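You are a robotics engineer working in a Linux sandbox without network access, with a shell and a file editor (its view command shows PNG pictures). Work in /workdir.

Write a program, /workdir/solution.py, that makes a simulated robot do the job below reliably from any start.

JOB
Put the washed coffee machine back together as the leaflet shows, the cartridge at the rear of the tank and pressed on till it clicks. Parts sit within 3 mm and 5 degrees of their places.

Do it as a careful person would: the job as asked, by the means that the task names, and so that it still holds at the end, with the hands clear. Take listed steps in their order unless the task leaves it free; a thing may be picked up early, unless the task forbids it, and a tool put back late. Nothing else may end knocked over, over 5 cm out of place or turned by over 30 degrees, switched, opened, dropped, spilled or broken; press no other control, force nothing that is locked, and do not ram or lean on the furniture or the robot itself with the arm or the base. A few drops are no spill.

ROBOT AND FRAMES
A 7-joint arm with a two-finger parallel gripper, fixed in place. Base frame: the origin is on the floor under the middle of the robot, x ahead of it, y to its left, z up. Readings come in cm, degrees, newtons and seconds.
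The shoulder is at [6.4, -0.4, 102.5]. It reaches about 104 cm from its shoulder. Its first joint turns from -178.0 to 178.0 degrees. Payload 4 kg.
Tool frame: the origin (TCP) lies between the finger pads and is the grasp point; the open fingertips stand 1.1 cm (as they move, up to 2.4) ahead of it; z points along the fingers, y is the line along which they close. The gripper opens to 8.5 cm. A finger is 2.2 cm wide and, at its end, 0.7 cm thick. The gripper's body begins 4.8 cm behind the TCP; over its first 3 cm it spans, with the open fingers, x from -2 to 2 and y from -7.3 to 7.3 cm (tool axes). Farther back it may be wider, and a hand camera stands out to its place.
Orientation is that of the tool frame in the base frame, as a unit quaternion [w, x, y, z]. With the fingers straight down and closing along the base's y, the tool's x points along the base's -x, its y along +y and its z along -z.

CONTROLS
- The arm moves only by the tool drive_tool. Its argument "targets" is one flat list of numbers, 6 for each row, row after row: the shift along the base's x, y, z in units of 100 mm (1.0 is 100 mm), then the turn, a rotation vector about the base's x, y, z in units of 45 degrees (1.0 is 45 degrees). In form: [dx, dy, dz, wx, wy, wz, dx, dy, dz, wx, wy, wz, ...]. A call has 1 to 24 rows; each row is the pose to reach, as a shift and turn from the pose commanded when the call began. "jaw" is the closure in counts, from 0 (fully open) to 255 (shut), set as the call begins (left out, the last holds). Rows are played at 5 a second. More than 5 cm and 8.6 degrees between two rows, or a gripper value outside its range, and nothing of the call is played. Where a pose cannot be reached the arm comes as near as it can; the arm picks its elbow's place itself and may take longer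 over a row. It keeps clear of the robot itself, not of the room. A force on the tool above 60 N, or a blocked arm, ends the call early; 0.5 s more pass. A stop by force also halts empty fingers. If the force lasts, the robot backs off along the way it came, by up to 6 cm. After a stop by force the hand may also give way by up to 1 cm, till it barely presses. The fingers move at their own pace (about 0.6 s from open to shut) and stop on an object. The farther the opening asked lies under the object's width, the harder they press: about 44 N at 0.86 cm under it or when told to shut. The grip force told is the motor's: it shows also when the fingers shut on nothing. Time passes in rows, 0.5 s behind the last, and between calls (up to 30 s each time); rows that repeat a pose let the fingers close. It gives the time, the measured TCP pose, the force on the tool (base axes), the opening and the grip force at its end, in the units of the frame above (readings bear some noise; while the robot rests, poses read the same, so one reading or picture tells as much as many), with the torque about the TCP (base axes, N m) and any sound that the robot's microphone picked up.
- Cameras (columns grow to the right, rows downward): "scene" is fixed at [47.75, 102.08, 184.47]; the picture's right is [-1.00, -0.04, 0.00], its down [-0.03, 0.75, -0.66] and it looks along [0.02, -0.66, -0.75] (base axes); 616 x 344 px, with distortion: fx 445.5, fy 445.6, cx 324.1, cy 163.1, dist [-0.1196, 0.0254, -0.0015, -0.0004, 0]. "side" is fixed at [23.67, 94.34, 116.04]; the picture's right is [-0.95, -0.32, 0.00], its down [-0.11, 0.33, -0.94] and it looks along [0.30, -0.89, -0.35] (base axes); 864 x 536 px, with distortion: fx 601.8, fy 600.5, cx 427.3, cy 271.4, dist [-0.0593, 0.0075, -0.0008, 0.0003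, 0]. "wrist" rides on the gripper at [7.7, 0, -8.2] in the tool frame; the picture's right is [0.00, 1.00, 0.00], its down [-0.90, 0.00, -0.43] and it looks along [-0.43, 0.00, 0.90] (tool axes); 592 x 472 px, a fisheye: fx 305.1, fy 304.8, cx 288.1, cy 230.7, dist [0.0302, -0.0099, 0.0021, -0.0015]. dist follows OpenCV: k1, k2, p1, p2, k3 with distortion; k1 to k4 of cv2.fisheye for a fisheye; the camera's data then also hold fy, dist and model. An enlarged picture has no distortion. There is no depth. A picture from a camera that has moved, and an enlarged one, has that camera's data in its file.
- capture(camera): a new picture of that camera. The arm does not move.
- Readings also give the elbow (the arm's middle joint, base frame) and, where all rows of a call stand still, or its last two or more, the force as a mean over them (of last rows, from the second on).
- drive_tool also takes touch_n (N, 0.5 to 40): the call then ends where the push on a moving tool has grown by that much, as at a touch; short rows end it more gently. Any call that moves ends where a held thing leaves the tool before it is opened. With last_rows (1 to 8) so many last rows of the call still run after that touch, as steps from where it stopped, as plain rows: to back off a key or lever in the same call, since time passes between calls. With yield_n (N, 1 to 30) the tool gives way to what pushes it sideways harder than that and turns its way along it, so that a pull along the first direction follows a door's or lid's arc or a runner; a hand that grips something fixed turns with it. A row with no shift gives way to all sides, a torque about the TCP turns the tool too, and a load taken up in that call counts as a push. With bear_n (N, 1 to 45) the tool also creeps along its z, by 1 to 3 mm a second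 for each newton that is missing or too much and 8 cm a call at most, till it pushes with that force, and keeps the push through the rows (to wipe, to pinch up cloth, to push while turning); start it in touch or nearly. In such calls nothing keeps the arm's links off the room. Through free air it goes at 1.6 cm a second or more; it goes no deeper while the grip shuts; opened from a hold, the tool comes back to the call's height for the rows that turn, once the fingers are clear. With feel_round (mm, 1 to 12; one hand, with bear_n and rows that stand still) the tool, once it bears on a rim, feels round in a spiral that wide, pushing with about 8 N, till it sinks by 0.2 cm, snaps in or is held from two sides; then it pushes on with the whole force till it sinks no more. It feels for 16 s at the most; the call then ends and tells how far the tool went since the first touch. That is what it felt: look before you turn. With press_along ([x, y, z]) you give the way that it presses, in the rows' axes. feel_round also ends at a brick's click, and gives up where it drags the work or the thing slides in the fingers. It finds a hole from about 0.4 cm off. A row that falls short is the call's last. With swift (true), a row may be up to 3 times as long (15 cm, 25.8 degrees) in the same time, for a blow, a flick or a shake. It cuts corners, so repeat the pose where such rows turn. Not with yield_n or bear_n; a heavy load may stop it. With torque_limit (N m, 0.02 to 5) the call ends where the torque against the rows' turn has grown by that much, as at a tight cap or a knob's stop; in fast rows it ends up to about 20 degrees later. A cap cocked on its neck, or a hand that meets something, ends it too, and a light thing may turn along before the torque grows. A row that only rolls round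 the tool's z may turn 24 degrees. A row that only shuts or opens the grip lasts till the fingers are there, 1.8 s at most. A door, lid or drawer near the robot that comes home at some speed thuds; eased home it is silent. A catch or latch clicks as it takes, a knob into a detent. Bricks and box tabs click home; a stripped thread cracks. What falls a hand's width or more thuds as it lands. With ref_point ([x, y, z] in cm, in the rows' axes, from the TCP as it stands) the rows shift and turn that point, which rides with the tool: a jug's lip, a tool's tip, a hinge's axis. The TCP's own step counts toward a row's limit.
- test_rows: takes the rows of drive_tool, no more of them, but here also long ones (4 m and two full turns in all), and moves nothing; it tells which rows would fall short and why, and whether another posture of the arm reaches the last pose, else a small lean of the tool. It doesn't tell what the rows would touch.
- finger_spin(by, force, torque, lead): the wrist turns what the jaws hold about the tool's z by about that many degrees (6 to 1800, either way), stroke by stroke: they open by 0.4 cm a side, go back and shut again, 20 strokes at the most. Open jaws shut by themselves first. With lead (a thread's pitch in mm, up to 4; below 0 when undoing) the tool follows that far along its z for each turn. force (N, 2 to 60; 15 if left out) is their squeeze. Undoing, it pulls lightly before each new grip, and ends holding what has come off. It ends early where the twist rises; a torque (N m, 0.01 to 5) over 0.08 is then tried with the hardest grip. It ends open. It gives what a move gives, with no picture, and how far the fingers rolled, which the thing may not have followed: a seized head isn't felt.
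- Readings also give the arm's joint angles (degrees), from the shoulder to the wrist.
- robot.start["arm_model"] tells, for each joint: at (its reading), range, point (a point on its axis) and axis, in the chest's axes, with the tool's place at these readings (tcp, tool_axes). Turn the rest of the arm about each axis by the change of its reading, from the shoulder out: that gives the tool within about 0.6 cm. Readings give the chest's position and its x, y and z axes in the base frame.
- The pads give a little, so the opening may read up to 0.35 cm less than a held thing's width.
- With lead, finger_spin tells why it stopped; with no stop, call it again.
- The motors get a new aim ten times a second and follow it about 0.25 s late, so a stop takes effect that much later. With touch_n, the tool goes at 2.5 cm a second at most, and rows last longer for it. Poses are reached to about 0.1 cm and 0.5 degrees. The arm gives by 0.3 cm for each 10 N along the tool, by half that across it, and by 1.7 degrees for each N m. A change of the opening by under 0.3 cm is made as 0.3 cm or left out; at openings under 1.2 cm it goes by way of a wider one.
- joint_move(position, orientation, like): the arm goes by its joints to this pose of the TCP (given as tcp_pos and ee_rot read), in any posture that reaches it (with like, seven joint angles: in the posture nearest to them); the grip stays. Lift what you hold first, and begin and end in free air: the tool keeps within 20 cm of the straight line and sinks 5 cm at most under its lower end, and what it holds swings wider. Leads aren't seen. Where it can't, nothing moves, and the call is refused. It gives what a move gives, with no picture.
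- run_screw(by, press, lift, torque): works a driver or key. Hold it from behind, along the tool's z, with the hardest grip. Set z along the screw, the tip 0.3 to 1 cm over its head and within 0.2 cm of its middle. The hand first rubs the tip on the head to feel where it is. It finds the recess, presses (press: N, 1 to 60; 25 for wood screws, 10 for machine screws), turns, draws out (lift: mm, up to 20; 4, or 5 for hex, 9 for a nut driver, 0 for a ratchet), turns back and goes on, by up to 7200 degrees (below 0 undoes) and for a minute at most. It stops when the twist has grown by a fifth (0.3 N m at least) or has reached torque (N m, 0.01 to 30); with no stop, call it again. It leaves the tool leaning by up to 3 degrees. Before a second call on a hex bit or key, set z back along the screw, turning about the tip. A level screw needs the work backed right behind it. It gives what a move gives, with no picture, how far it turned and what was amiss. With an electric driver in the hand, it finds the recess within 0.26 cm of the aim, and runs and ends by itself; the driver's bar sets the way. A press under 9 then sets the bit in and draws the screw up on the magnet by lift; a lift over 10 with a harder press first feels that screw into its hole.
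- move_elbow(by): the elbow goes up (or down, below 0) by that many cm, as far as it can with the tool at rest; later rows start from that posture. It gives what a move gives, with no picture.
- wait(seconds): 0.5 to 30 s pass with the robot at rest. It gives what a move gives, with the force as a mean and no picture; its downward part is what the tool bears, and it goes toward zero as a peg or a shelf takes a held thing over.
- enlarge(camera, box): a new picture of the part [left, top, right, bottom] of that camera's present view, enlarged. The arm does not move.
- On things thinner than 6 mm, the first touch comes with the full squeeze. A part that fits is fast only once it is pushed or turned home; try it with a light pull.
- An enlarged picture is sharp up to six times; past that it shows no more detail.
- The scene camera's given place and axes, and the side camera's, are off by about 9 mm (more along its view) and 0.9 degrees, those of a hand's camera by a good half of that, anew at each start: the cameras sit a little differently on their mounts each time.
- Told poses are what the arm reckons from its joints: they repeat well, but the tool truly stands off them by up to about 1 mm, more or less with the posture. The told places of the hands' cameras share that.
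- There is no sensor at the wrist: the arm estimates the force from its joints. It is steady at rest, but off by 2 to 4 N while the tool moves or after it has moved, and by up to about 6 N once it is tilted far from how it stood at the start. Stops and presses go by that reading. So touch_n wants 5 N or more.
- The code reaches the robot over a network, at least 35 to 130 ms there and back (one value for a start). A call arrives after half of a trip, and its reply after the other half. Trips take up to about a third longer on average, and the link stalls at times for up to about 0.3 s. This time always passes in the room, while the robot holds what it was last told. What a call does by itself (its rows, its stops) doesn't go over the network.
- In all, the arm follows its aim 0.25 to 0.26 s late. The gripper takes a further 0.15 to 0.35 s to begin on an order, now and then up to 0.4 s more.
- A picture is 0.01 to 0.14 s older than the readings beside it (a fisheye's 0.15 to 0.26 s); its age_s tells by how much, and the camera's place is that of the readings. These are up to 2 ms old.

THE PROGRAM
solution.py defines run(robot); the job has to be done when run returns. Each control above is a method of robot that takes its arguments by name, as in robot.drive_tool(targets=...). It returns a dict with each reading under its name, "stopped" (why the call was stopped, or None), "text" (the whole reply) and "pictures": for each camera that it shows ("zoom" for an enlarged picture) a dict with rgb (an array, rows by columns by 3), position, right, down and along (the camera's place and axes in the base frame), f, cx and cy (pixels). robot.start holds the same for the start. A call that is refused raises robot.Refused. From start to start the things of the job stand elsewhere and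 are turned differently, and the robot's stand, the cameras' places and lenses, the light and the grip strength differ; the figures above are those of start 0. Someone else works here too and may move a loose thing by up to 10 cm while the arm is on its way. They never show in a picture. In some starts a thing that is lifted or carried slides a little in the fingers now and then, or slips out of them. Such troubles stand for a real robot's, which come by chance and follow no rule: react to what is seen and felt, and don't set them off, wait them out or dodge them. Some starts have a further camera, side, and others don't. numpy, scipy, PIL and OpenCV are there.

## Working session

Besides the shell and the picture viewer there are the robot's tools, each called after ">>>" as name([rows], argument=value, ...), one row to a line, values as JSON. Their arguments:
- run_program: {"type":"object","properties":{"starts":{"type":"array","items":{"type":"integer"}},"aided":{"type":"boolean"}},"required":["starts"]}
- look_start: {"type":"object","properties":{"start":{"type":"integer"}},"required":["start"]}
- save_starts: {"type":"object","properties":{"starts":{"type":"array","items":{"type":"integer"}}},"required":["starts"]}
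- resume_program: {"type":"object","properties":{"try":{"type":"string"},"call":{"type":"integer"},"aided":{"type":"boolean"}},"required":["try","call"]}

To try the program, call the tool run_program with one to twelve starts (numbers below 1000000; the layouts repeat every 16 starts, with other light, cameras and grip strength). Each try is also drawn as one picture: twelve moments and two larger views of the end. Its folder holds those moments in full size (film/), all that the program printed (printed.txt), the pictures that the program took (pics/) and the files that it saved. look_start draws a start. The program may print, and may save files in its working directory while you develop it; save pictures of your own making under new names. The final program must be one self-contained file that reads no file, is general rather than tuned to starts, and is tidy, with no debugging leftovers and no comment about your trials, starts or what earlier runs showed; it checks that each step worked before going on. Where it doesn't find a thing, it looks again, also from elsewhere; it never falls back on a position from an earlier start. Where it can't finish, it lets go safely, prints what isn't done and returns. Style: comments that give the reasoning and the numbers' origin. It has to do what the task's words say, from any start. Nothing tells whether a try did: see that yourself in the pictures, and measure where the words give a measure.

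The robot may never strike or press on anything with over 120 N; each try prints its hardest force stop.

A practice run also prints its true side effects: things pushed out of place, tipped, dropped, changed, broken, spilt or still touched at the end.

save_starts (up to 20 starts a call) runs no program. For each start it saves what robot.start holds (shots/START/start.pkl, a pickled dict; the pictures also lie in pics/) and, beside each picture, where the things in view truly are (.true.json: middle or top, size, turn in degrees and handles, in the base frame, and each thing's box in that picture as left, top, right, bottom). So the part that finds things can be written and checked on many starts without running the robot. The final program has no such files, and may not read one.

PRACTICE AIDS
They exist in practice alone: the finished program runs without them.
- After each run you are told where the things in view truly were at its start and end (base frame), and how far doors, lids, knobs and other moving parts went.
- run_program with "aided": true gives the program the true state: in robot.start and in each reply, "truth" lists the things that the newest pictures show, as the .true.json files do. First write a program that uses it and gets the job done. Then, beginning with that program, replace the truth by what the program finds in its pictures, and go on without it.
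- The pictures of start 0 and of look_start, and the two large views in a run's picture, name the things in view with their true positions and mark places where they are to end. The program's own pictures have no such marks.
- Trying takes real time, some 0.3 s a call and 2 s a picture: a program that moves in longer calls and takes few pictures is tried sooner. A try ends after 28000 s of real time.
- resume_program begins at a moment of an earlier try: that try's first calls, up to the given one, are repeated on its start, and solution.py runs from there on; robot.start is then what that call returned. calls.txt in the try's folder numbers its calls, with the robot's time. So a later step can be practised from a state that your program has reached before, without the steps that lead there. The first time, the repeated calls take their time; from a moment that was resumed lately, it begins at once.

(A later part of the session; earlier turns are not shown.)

```bash
cd /workdir && W=210 ./lg 028_start1117 560 748 'fit |view|travel|joint|touch_n.: 12' | grep -v "> " | grep -E "outlet|PRINT|next_step" | cut -c1-200| head -70
```

```text
[ 570 1128.5] < tell_ends None outlet arm: d[-0.06 0.05 0.03] yaw 0.5 tilt 90.0/90 (0.2s)
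[ 570 1128.5] < next_step t[17r14 c7.4] t[70 c2.2] grips [ 0. -0.21 -0.45]a180w2.1/c4.0 (4.4s)
[ 582 1153.2] < refit_held True outlet arm: d[ 0.2 -0.32 0.25] yaw -3.8 tilt 108.8/90 (0.1s)
[ 582 1153.2] < take outlet arm: d[ 0.2 -0.32 0.25] yaw -3.8 tilt 108.8/90; machine: d[-0.04 0.12 0.03] yaw 0.5 tilt 0.0/0 (5.0s)
[ 582 1153.2] < next_step t[77 c2.6] grips [ 0.13 0.57 -0.69]a-180w2.1/c0.0 (1.7s)
[ 589 1176.0] < refit_held True outlet arm: d[ 0.08 -0.08 0.23] yaw 12.0 tilt 36.9/24 (0.2s)
[ 589 1176.0] < line_up None outlet arm: d[ 0.08 -0.08 0.23] yaw 12.0 tilt 36.9/24; pipe: d[0.08 0.18 0.03] yaw 0.0 tilt 0.0/0 (0.2s)
[ 589 1176.0] <! put Trouble('the outlet arm is 0.2 cm and 13 degrees off its line')
[ 589 1176.0] PRINT Trying again: the outlet arm is 0.2 cm and 13 degrees off its line.
[ 589 1176.0] < next_step t[76 c2.5] grips [ 0.14 0.62 -0.4 ]a180w2.1/c0.0 (2.0s)
[ 601 1191.7] < refit_held True outlet arm: d[ 0.57 -0.01 0.03] yaw 11.8 tilt 49.6/38 (0.2s)
[ 601 1191.7] < line_up None outlet arm: d[ 0.57 -0.01 0.03] yaw 11.8 tilt 49.6/38; pipe: d[0.08 0.18 0.03] yaw 0.0 tilt 0.0/0 (0.2s)
[ 603 1193.2] < refit_held True outlet arm: d[ 0.64 -0.14 -0.05] yaw 12.3 tilt 50.3/37 (0.2s)
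[ 603 1193.2] < line_up None outlet arm: d[ 0.64 -0.14 -0.05] yaw 12.3 tilt 50.3/37; pipe: d[0.08 0.18 0.03] yaw 0.0 tilt 0.0/0 (0.2s)
[ 605 1194.9] < refit_held True outlet arm: d[ 0.67 -0.1 -0.05] yaw 12.9 tilt 45.0/37 (0.2s)
[ 605 1194.9] < line_up None outlet arm: d[ 0.67 -0.1 -0.05] yaw 12.9 tilt 45.0/37; pipe: d[0.08 0.18 0.03] yaw 0.0 tilt 0.0/0 (0.2s)
[ 610 1204.8] < put outlet arm: d[ 0.67 -0.1 -1.18] yaw 12.7 tilt 45.0/37; machine: d[-0.04 0.12 0.03] yaw 0.5 tilt 0.0/0 (4.0s)
[ 611 1207.7] PRINT HEARD 611 thud None
[ 616 1220.5] < find True outlet arm: d[-3.29 0.99 -4.57] yaw 128.9 tilt 180.0/37 (0.3s)
[ 623 1232.4] < find True outlet arm: d[-3.21 0.89 -4.57] yaw 129.0 tilt 180.0/37 (0.4s)
[ 627 1241.5] < tell_ends None outlet arm: d[-3.23 0.82 -4.57] yaw 129.1 tilt 180.0/37 (0.4s)
[ 627 1241.5] < next_step t[70 c3.8] t[65 c3.1] grips [10.4 0. 0.77]a-90w2.2/c4.0 (3.2s)
[ 641 1270.6] < refit_held True outlet arm: d[-0.09 0.01 0.05] yaw 0.7 tilt 179.5/180 (0.2s)
[ 641 1270.6] < take outlet arm: d[-0.09 0.01 0.05] yaw 0.7 tilt 179.5/180; machine: d[-0.04 0.12 0.03] yaw 0.5 tilt 0.0/0 (4.3s)
[ 641 1270.6] < next_step t[50 c1.8] grips [10.42 -0. 0.8 ]a-91w2.2/c0.0 (2.4s)
[ 649 1286.5] < refit_held True outlet arm: d[-0.14 0.03 -0. ] yaw -0.3 tilt 59.9/60 (0.2s)
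[ 649 1286.5] < line_up None outlet arm: d[-0.14 0.03 -0. ] yaw -0.3 tilt 59.9/60; pipe: d[0.08 0.18 0.03] yaw 0.0 tilt 0.0/0 (0.2s)
[ 654 1296.6] < put outlet arm: d[-0.14 0.01 -1.2 ] yaw 0.0 tilt 60.0/60; machine: d[-0.04 0.12 0.03] yaw 0.5 tilt 0.0/0 (2.8s)
[ 660 1310.4] < find True outlet arm: d[ 0.05 -0.07 0.03] yaw 0.2 tilt 0.0/0 (0.4s)
[ 666 1320.5] < find True outlet arm: d[ 0.08 -0.02 0.03] yaw 0.0 tilt 0.0/0 (0.3s)
[ 670 1327.9] < tell_ends None outlet arm: d[-0.03 0.1 0.03] yaw 0.1 tilt 0.0/0 (0.4s)
[ 670 1327.9] < next_step t[20 c0.1] machine[20 c0.2] grips [6.48 0. 1.25]a90w2.2/c0.3 (0.0s)
[ 682 1347.8] < refit_held True outlet arm: d[ 0.16 0.06 -0.58] yaw -0.1 tilt 2.0/0 (0.2s)
[ 682 1347.8] < take outlet arm: d[ 0.16 0.06 -0.58] yaw -0.1 tilt 2.0/0; machine: d[-0.04 0.12 0.03] yaw 0.5 tilt 0.0/0 (0.9s)
[ 682 1347.8] < next_step machine[22 c0.3] grips [ 6.56 -0.02 1.92]a91w2.2/c0.0 (0.0s)
[ 692 1365.4] < refit_held True outlet arm: d[ 0.07 0.31 -0.88] yaw -0.1 tilt 3.9/2 (0.2s)
[ 692 1365.4] < line_up None outlet arm: d[ 0.07 0.31 -0.88] yaw -0.1 tilt 3.9/2; pipe: d[0.03 0.1 0.03] yaw 0.0 tilt 0.0/0 (0.8s)
[ 694 1367.6] < refit_held True outlet arm: d[ 0.1 0.31 -0.93] yaw 0.4 tilt 0.1/2 (0.2s)
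[ 694 1367.6] < line_up None outlet arm: d[ 0.1 0.31 -0.93] yaw 0.4 tilt 0.1/2; pipe: d[0.06 0.1 0.03] yaw 0.0 tilt 0.0/0 (0.8s)
[ 699 1378.8] < put outlet arm: d[ 0.19 0.36 -3.47] yaw 0.4 tilt 0.0/2; machine: d[-0.05 0.05 0.03] yaw 0.6 tilt 0.0/0 (4.1s)
[ 700 1378.8] < settle 0.7813753161729947 outlet arm: d[ 0.01 0.25 -0.41] yaw -0.7 tilt 0.5/5 (0.0s)
[ 700 1378.8] < measure (np.float64(0.7813753161729947), np.True_) outlet arm: d[ 0.01 0.25 -0.41] yaw -0.7 tilt 0.5/5 (0.1s)
[ 700 1378.8] < sits True outlet arm: d[ 0.01 0.25 -0.41] yaw -0.7 tilt 0.5/5 (0.1s)
[ 711 1397.8] < settle 0 outlet arm: d[ 0.07 0.28 -0.41] yaw -0.7 tilt 0.5/5 (0.4s)
[ 711 1397.8] < measure (np.float64(0.6756477474769512), np.False_) outlet arm: d[ 0.05 0.1 -0.2 ] yaw -0.4 tilt 5.1/5 (1.2s)
[ 712 1397.8] < settle 0 outlet arm: d[ 0.05 0.1 -0.2 ] yaw -0.4 tilt 5.1/5 (0.2s)
[ 712 1397.8] < measure (np.float64(0.8732636057983373), np.False_) outlet arm: d[ 0. 0.07 -0.03] yaw -0.4 tilt 5.2/5 (0.3s)
[ 722 1421.8] < settle 0.6318425211741442 outlet arm: d[ 0.14 0.14 -0.47] yaw -1.9 tilt 0.9/5 (0.4s)
[ 722 1421.8] < measure (np.float64(0.7554959651152583), np.False_) outlet arm: d[-0.02 0.01 0.01] yaw -0.6 tilt 4.4/5 (0.6s)
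[ 722 1421.8] < sits False outlet arm: d[-0.02 0.01 0.01] yaw -0.6 tilt 4.4/5 (8.2s)
[ 722 1421.8] PRINT The outlet arm doesn't sit well and is set right.
[ 722 1421.8] < next_step machine[4 c0.1] machine[0 c0.1] grips [6.75 0. 0. ]a-90w2.2/c0.0 (0.0s)
[ 734 1446.1] < refit_held True outlet arm: d[ 0.03 -0.05 0.15] yaw -0.3 tilt 4.8/5 (0.2s)
[ 734 1446.1] < take outlet arm: d[ 0.03 -0.05 0.15] yaw -0.3 tilt 4.8/5; machine: d[0.05 0.06 0.03] yaw 0.5 tilt 0.0/0 (1.1s)
[ 734 1446.1] < next_step machine[0 c0.1] grips [ 6.77 -0.04 -0.03]a-90w2.2/c0.0 (0.0s)
[ 739 1449.2] < refit_held True outlet arm: d[0.03 0.02 0.12] yaw 0.4 tilt 0.2/1 (0.2s)
[ 739 1449.2] < line_up None outlet arm: d[0.03 0.02 0.12] yaw 0.4 tilt 0.2/1; pipe: d[0.11 0.14 0.03] yaw 0.0 tilt 0.0/0 (0.6s)
[ 744 1460.2] < put outlet arm: d[-0.07 -0.01 -2.37] yaw 0.3 tilt 0.0/1; machine: d[0.03 0.09 0.03] yaw 0.7 tilt 0.0/0 (1.3s)
[ 745 1460.2] < settle 0.7399696800488855 outlet arm: d[-0. -0.02 0.1 ] yaw -0.5 tilt 0.3/1 (0.1s)
[ 745 1460.2] < measure (np.float64(0.7399696800488855), np.True_) outlet arm: d[-0. -0.02 0.1 ] yaw -0.5 tilt 0.3/1 (0.1s)
[ 745 1460.2] < sits True outlet arm: d[-0. -0.02 0.1 ] yaw -0.5 tilt 0.3/1 (0.1s)
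[ 746 1466.0] PRINT The coffee machine is together again.
[ 748 1466.0] PRINT OFF: 
[ 748 1466.0] PRINT calls 748 time 1466.0 cpu 191
```

```bash
cd /workdir && ls && wc -l src/*.py
```

```text
base.py
build.py
dev
dump.py
dv
dvd
dvn
explore1.py
explore2.py
explore3.py
explore4.py
explore5.py
lg
mocks
mont.py
pics
runs
shots
solution.py
src
start0
tmp
   241 src/a_geometry.py
   248 src/b_parts.py
   480 src/c_vision.py
   220 src/d_arm.py
   174 src/e_scene.py
   249 src/f_plan.py
   485 src/g_look.py
   444 src/h_job.py
  2541 total
```

```bash
cd /workdir && cat src/h_job.py
```

```text
from g_look import *


# ----------------------------------------------------------------------------------------
# The job.
# ----------------------------------------------------------------------------------------
# The force reading is off by up to 4 N in motion, so a touch counts from this much (N) on.
TOUCH = 7.0
# Steps of a quarter centimetre (cm a row): the arm runs on by one and a quarter after a touch, 10 N.
CREEP = 0.25
# A part waits this far (cm) over the rim of its seat while the camera lines it up.
HOVER = 1.2
# The job allows 0.3 cm and 5 degrees; this leaves room for the camera's error.
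WITHIN = (0.21, 3.7)
# These parts' seats leave them no room to be off to the side, once they are down.
SNUG = ('tank', 'pipe', 'tank lid', 'bracket', 'basket', 'scoop', 'outlet arm')


class Job(Lookout):
    def __init__(self, robot):
        super().__init__(robot)
        self.surveyed = self.reviewed = self.clicked = False
        # For each part in the machine that has been checked: whether it sits well.
        self.checked = {}
        # How often each part has missed its seat, and how often it has been set right there.
        self.misses, self.mends = dict.fromkeys(ORDER, 0), dict.fromkeys(ORDER, 0)

    # ------------------------------------------------------------------ seats
    def in_machine(self, name):
        return self.scene.bases.get(name) == 'machine'

    def top(self, name):
        model, pose = self.scene.bodies([name])[0]
        return apply(pose, model.points[:, 2].max() * Z)

    def seat(self, name):
        """Where a part is to go: its place in the machine, moved as its carrier stands off its own."""
        poses, part = self.scene.poses, PARTS[name]
        pose = poses['machine'] @ part.seat
        if not self.in_machine(part.carrier):
            return pose
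        carrier = PARTS[part.carrier]
        entry = apply(part.seat, part.rim * Z)
        origin = apply(poses[part.carrier] @ inv(carrier.seat), entry) if carrier.turns else apply(
            poses[part.carrier], (0, 0, entry[2] - carrier.seat[2, 3]))
        towards = poses[part.carrier if carrier.turns else 'machine'][:3, 0]
        if name == 'outlet arm':
            towards = self.top('basket lid') - origin
        return shift(*origin[:2], pose[2, 3]) @ turn(Z, heading(towards))

    def target(self, name):
        """Where a part is to end: if it has the room, half way from its carrier's middle to its own
        place in the machine, so that the two parts' errors don't add up."""
        return line(self.seat(name), self.scene.poses['machine'] @ PARTS[name].seat, 3)[int(PARTS[name].loose)]

    def station_pose(self, name, station):
        if station.base == 'block':
            return self.scene.poses['block'] @ inv(station.planner.block) @ station.pose
        return self.seat(name) if station.base else station.pose

    def settle(self, name, views):
        """Measures where a seated part stands, within the play that its seat leaves it."""
        part = PARTS[name]
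        seat = self.scene.poses['machine'] @ self.holders[name]['machine']
        far, lean, spin = part.play
        if name == 'pipe' and self.in_machine('tank lid'):
            # The hole in the lid holds it upright.
            lean /= 4
        guess = refine(views, Guess([(part.model, seat)], [far, far, 0, lean, lean, spin * bool(part.turns)], seat),
                       self.others(name), 0.3)
        moved = inv(seat) @ guess.pose
        if guess.support > SURE and np.all(np.abs(np.r_[moved[:3, 3], rotvec(moved)]) < 2 * guess.give + 0.1):
            self.scene.poses[name] = guess.pose
            return guess.support
        return 0

    # ------------------------------------------------------------------ the part in the hand
    def pads(self):
        """The middle of where the pads press."""
        return self.arm.pose @ shift(0, 0, fingertip(self.arm.opening) - 0.6)

    def refit_held(self, view):
        """Corrects how the part sits in the hand. The pads centre it between them; it can only
        slide along them and swing about the line along which they close. The camera sees a slide
        towards itself poorly, so the part is taken to have stayed unless it clearly hasn't.
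        Tells whether it is where it now seems, as far as the view can show."""
        (model, pose), pads, others = self.in_hand()[0], self.pads(), self.scene.bodies()
        best = Guess([(model, pose)], [0.03, 0.03, 0.03, 0.3, 0.5, 0.4], pads)
        fit([view], [best], others, 0.1)
        if best.count < FEW:
            return True
        for drop, swing in itertools.product((0, 0.6), (0, -8, 8, -18, 18)):
            start = shift(0, 0, -drop) @ pads @ turn(Y, swing) @ inv(pads) @ pose
            guess = Guess([(model, start)], [0.2, 0.04, 0.2, 1, 3, 1.5], pads)
            fit([view], [guess], others, 0.35)
            if guess.support > best.support + 0.04:
                best = guess
            # A part that has missed its seat isn't where it seemed to be, so then all the starts are tried.
            if best.support > 0.65 and not self.misses[self.held]:
                break
        if best.support > 0.35:
            self.grip = inv(best.pose) @ self.arm.pose
        return best.support > 0.35

    # ------------------------------------------------------------------ taking
    def grasp(self, name):
        """Shuts the fingers on a part; returns the station that it is at."""
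        arm, scene, model = self.arm, self.scene, PARTS[name].model
        station, pose, tool, width, grip = Planner(arm, scene, name).next_step(self.seat(name), name not in self.untold)
        aim = inv(scene.poses[name]) @ tool
        try:
            self.travel(tool @ shift(0, 0, -station.approach), opened(width, station.gap), [name, 'machine'])
        except Trouble:
            scene.failed.append(tool)
            raise
        # It is looked at twice more on the way in, as it may be moved at any time.
        for back in (2.5, 0):
            middle = apply(scene.poses[name], model.middle)
            if self.refit(name, [self.view(middle, model.reach + 1.5)], 0.5) > 1.0:
                raise Trouble(f'the {name} has been moved')
            goal = scene.poses[name] @ aim
            beside = goal @ shift(0, 0, (inv(goal) @ arm.pose)[2, 3])
            rows = [*paced(line(arm.pose, beside, 2), 0.4), *paced(line(beside, goal @ shift(0, 0, -back), 2), 0.45)]
            arm.play(rows + rows[-1:], touch_n=TOUCH)
            short = -(inv(goal) @ arm.pose)[2, 3] - back
            if short > 0.3:
                arm.glide(goal @ shift(0, 0, -station.approach))
                raise self.bump(tool, f'the fingers met something {short:.1f} cm short of the {name}')
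        arm.open_to(max(width - 1.2, 0))
        if not -0.45 < arm.opening - width < 0.35 or arm.opening < 0.08:
            felt = arm.opening
            self.let_go(width, station)
            self.lose(name)
            scene.failed.append(tool)
            raise Trouble(f'the fingers shut to {felt:.1f} cm on the {name}, not to {width:.1f}')
        # The pads centre the part between them, but along them it stays where it was seen.
        miss = inv(goal) @ arm.pose
        self.grip, self.width = grip @ shift(miss[:3, 3] * [1, 0, 1]) @ turn(Y, rotvec(miss)[1]), arm.opening
        return station

    def take(self, name):
        arm, scene, model = self.arm, self.scene, PARTS[name].model
        if name in self.untold:
            self.tell_ends(name)
        try:
            station = self.grasp(name)
        except NoGrip:
            # A fresh look may show more room round it.
            self.lose(name)
            raise
        if station.base == 'block':
            self.holders[name]['block'] = inv(scene.poses['block']) @ scene.poses[name]
        self.held, start, perched = name, arm.pose, name in scene.perched
        scene.remove(name)
        # The heaviest part weighs a few newtons; a pull far over that means that it is caught.
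        arm.glide(shift(0, 0, station.depth + HOVER) @ start, 1.0, **({'touch_n': 20} if station.base or perched else {}))
        self.feel_held()
        if arm.stopped:
            arm.glide(start, 0.5, touch_n=BUMP)
            self.lost[name] = apply(self.in_hand()[0][1], model.middle)
            self.let_go(self.width, station)
            raise self.bump(start, f'the {name} is caught')
        self.refit_held(self.view(apply(self.in_hand()[0][1], model.middle), model.reach + 1))

    def let_go(self, width, station):
        """Opens the fingers and draws them back along their length."""
        self.arm.open_to(opened(width, station.gap) + 0.1)
        self.held = None
        self.arm.glide(self.arm.pose @ shift(0, 0, -station.approach), 1.0)

    # ------------------------------------------------------------------ putting
    def put(self, name, to_seat):
        """Brings the held part to its seat, or to the next place on its way there."""
        arm, scene, width = self.arm, self.scene, self.width
        station, pose, tool, _, _ = Planner(arm, scene, name, (self.grip, width)).next_step(self.seat(name), to_seat)
        fall = (pose - station.pose)[2, 3]
        likeness, roll = inv(station.pose) @ shift(0, 0, -fall) @ pose, inv(pose @ self.grip) @ tool

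        def tool_at(height):
            return shift(0, 0, height) @ self.station_pose(name, station) @ likeness @ self.grip @ roll

        hover = station.depth + HOVER
        if station.base:
            self.holders[name][station.base] = inv(scene.poses[station.base]) @ station.pose @ likeness
        try:
            self.travel(tool_at(hover), watch=[station.base or 'machine'])
        except Trouble:
            scene.failed.append(tool)
            raise
        for _ in range(3):
            self.line_up(name, station)
            miss = inv(tool_at(hover)) @ arm.pose
            far, angle = np.linalg.norm(miss[:3, 3]), np.linalg.norm(rotvec(miss))
            if far > 2 or angle > 12:
                raise Trouble(f'the {name} is {far:.1f} cm and {angle:.0f} degrees off its line')
            arm.glide(tool_at(hover), 0.5)
            if far < 0.3 and angle < 1.5:
                break
        clicks, pressed_on = arm.clicks, name == 'cartridge' and station.base == 'machine'
        left = self.lower(name, station, tool_at, fall)
        if left or (pressed_on and not self.press(clicks)):
            # A press that fails leaves the part askew in the fingers, so it counts as two misses.
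            self.misses[name] += 1 if left else 2
            arm.glide(tool_at(hover), 1.0, touch_n=20)
            message = f'the {name} stops {left:.1f} cm short' if left else "the cartridge doesn't click"
            if station.base == 'block':
                self.lose('block')
            raise Trouble(message) if station.base else self.bump(tool, message)
        self.held, scene.poses[name] = None, self.station_pose(name, station) @ likeness
        if station.base:
            self.holders[name][station.base] = inv(scene.poses[station.base]) @ scene.poses[name]
            scene.bases[name] = station.base
        if pressed_on:
            self.straighten()
        if name == 'tank lid' and self.in_machine(name):
            scene.poses['pipe'] = self.seat('pipe')
        self.let_go(width, station)
        if station.tilts:
            self.lose(name)
        elif station.base != 'machine':
            model, pose = scene.bodies([name])[0]
            self.refit(name, [self.view(apply(pose, model.middle), model.reach + 2)])

    def line_up(self, name, station):
        """Measures the part in the hand and what it is to go into, in one picture."""
        model, pose = self.in_hand()[0]
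        entry = apply(self.station_pose(name, station), station.depth * Z)
        view = self.view((entry + apply(pose, model.middle)) / 2, max(model.reach + 2, 7))
        if not self.refit_held(view) and station.base:
            self.misses[name] += 1
            raise Trouble(f"the {name} isn't seen where it was in the hand")
        if station.base:
            self.refit(station.base, [view], 0.35)
        if station.base == 'machine':
            for thing in filter(self.in_machine, (PARTS[name].carrier, PARTS[name].guide)):
                self.settle(thing, [view])

    def lead(self, name, height):
        """How far aside a part goes, at that height over its seat, to fetch its guide."""
        seat = self.seat(name)
        if name == 'tank lid':
            # The pipe may lean by half a centimetre; the lid's hole takes it and sets it upright.
            return (self.top('pipe') - seat[:3, 3]) * [1, 1, 0] * np.interp(height, (1.0, 1.8), (0, 1))
        if name == 'outlet arm':
            # Once the socket is on the pipe, which gives by 0.2 cm, the nozzle seeks the lid's knob.
            miss = (apply(inv(seat), self.top('basket lid')) - NOZZLE)[0]
            return np.clip(miss, -0.2, 0.2) * seat[:3, 0] * np.interp(height, (0.7, 1.0), (1, 0))
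        return 0

    def sink(self, name, station, tool_at, fall, aside):
        """Lowers the part till it touches, that far aside of its line."""
        arm, seating = self.arm, station.base == 'machine'
        near = fall + min(PARTS[name].rim / 2, 0.5)
        way = [shift(aside + (self.lead(name, height) if seating else 0)) @ tool_at(height)
               for height in np.r_[np.arange((arm.pose - tool_at(0))[2, 3], near, -CREEP), near]]
        if arm.play(way, touch_n=TOUCH):
            # The last millimetres go slowly, and only as far past the seat as its height may be wrong:
            # a firm push would shake the parts under this one out of place.
            end = shift(aside) @ tool_at(fall or (-0.2 if seating else -0.5))
            end = self.target(name) @ inv(self.seat(name)) @ end if seating else end
            arm.play([*line(way[-1], end, 8), end], touch_n=TOUCH)

    def lower(self, name, station, tool_at, fall):
        """Lowers the part by feel, and seeks the way in where it stops on a rim. Returns how far
        short it stays, 0 if it is home."""
        arm, seating = self.arm, station.base == 'machine'
        # Home and stuck are told apart a good half of the way up the rim; the cartridge has its last 0.8 cm pressed.
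        slack = 0.3 if fall else min(0.6 * PARTS[name].rim, 0.7) if seating else 1.0
        slack += 0.8 * (name == 'cartridge' and seating)
        for attempt in range(9 if fall > 1 else 3 if station.base else 1):
            if not attempt:
                self.sink(name, station, tool_at, fall, np.zeros(3))
            elif fall > 1:
                # Feeling round would take the hand deeper than there is room, so spots on a spiral are tried.
                aside = 0.1 * np.sqrt(attempt) * radial(137.5 * attempt)
                arm.play([shift(0, 0, 0.6) @ arm.pose, shift(aside) @ tool_at(fall + left + 0.6)])
                self.sink(name, station, tool_at, fall, aside)
            else:
                arm.bear(9, feel_round=1 + 3 * attempt)
            self.feel_held()
            left = (arm.pose - tool_at(fall))[2, 3]
            if left < slack:
                return 0
        return left

    def press(self, clicks):
        """Presses the cartridge on, step by step up to the 45 N of the hardest push fit, till it
        clicks. Half way it feels round, as it may stand on the spigot's edge."""
        arm, top = self.arm, self.arm.pose[2, 3]
        for force in (12, 17, 22, 27, 33, 39, 45):
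            # Sinking by twice the spigot's height, the hand can only be sliding down the handle.
            if arm.clicks > clicks or top - arm.pose[2, 3] > 1.7:
                break
            arm.bear(force, **({'feel_round': 4} if force == 33 else {}))
        arm.bear(5)
        self.clicked = arm.clicks > clicks
        if not self.clicked:
            # The cartridge has stayed up, and the hand has slid down along it.
            self.grip = inv(shift(0, 0, top - arm.pose[2, 3]) @ self.in_hand()[0][1]) @ arm.pose
        return self.clicked

    def straighten(self):
        """The cartridge rocks on its spigot and stays as it is left, so its top is moved over its
        foot: by sight if the camera can tell, else by where the pads hold it."""
        arm, poses = self.arm, self.scene.poses
        for _ in range(4):
            if self.looks_steeply():
                self.settle('cartridge', [self.view(apply(poses['cartridge'], 7.5 * Z), 3.5)])
                top = self.top('cartridge')
            else:
                pose = arm.pose @ inv(self.grip)
                top = apply(pose, (inv(pose) @ self.pads())[2, 3] * Z)
            lean = (top - self.seat('cartridge')[:3, 3]) * [1, 1, 0]
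            if np.linalg.norm(lean) < 0.15:
                break
            arm.glide(shift(-lean) @ arm.pose, 0.3, touch_n=BUMP)
            poses['cartridge'] = self.seat('cartridge')

    # ------------------------------------------------------------------ checking
    def measure(self, name, views, leeway=0.0):
        """Fits a part in the machine both as seated and as lying anyhow; keeps the better pose.
        Returns its support and whether it is in its place, give or take that `leeway` (cm)."""
        part, scene, target = PARTS[name], self.scene, self.target(name)
        support = self.settle(name, views)
        free = refine(views, self.guess(name), self.others(name), 0.5)
        # With more freedom a fit always does a little better, the more so the fewer edges it has.
        if free.support > max(support + 0.05 + 8 / (free.count + 10), SEEN):
            support, scene.poses[name] = free.support, free.pose
        pose = scene.poses[name]
        # The nozzle goes half a centimetre into the lid's knob, unless it stands on the rim.
        if name == 'outlet arm' and (self.top('basket lid') - apply(pose, NOZZLE))[2] < 0.25 - leeway:
            return support, False
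        miss = apply(pose, part.model.middle) - apply(target, part.model.middle)
        far = np.linalg.norm(miss * ([0.4, 0.4, 1] if name in SNUG else 1))
        angle = min(offset(part.model, pose, target @ likeness, part.turns)[1] for likeness in part.likenesses())
        return support, far < WITHIN[0] + leeway and angle < WITHIN[1]

    def sits(self, name):
        """Whether a part sits well: by a look from where the hand is or, in doubt, from all round."""
        model, pose = self.scene.bodies([name])[0]
        views = [self.view(apply(pose, model.middle), model.reach + 2)]
        support, placed_well = self.measure(name, views)
        if not (placed_well and support > GOOD and self.looks_steeply() and self.edge_count(name, views) > FEW):
            views = self.look_round(apply(pose, model.middle + model.half * Z), 26, model.reach + 4, 3, of=(name, pose))
            # One view tells little about depth, so what it has made of the pose is dropped.
            self.scene.poses[name] = pose
            self.refit('machine', views)
            support, placed_well = self.measure(name, views)
        if support < SEEN:
            self.lose(name)
            raise Trouble(f'the {name} is not in its seat')
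        return placed_well and (name != 'cartridge' or self.clicked)

    def review(self):
        """Looks the machine over from three sides, for parts that have come out of place. From that far,
        the camera's error is larger."""
        views = self.look_round(apply(self.scene.poses['machine'], 13 * Z), 34, 17, 3)
        self.refit('machine', views)
        seated = list(filter(self.in_machine, ORDER))
        # A part that is mostly covered by now can't be judged again.
        for name in [name for name in seated if name in self.checked and self.edge_count(name, views) > FEW * len(views)]:
            support, placed_well = self.measure(name, views, leeway=0.15)
            self.checked[name] &= placed_well
            if support < SEEN:
                self.lose(name)
            elif not placed_well and name in ('scoop', seated[-1]):
                # With nothing on top of it, it can still be set right.
                del self.checked[name]
        self.bumped = False

    # ------------------------------------------------------------------ the steps
    def step(self):
        """Does the next thing that is to be done; tells whether there was one."""
        if not self.surveyed:
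            self.survey()
            self.surveyed = True
        self.find_lost()
        self.checked = {name: well for name, well in self.checked.items() if self.in_machine(name)}
        name = next((name for name in ORDER if name not in self.checked), None)
        if self.checked and (self.bumped or not (name or self.reviewed)):
            self.review()
            self.reviewed = not name
        elif self.held:
            # After two misses the part is set down and taken again, for a grip that is known exactly.
            again = self.misses[self.held] >= 2
            self.misses[self.held] *= not again
            self.put(self.held, to_seat=self.held == name and not again and name not in self.untold)
        elif name is None:
            return False
        elif not self.in_machine(name):
            self.take(name)
        elif (well := self.sits(name)) or self.mends[name] >= 2:
            self.checked[name] = well
        else:
            self.mends[name] += 1
            print(f"The {name} doesn't sit well and is set right.")
            if name == 'cartridge' and self.clicked:
                station = self.grasp(name)
                self.straighten()
                self.let_go(self.width, station)
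            else:
                self.take(name)
        return True

    def work(self):
        """Takes step after step. Each part is allowed thirty steps and eight troubles; having no grip counts as three."""
        troubles, steps = collections.Counter(), collections.Counter()
        while True:
            stage = len(self.checked)
            steps[stage] += 1
            if steps[stage] > 30 or troubles[stage] > 8:
                raise Trouble('trying again is of no use')
            try:
                if not self.step():
                    return
            except Missing:
                raise
            except Trouble as trouble:
                print(f'Trying again: {trouble}.')
                troubles[stage] += 3 if isinstance(trouble, NoGrip) else 1

    def stand_down(self):
        """Sets down what is in the hand and lifts the hand clear."""
        arm = self.arm
        with contextlib.suppress(Trouble):
            if self.held:
                self.put(self.held, to_seat=False)
        with contextlib.suppress(Trouble):
            if self.held:
                # With no better place to be reached, it goes on whatever is under it.
                arm.glide(shift(0, 0, self.scene.height - arm.pose[2, 3]) @ arm.pose, 2 * CREEP, touch_n=TOUCH)
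                arm.open_to(opened(self.width))
            arm.play(paced(arm.rise(arm.pose, 12)), touch_n=BUMP)


def run(robot):
    job = Job(robot)
    try:
        job.work()
    except Trouble as trouble:
        print(f'Stopping: {trouble}.')
    job.stand_down()
    open_steps = [name for name in ORDER if not job.checked.get(name)]
    print(f'Not done: {", ".join(open_steps)}.' if open_steps else 'The coffee machine is together again.')
```

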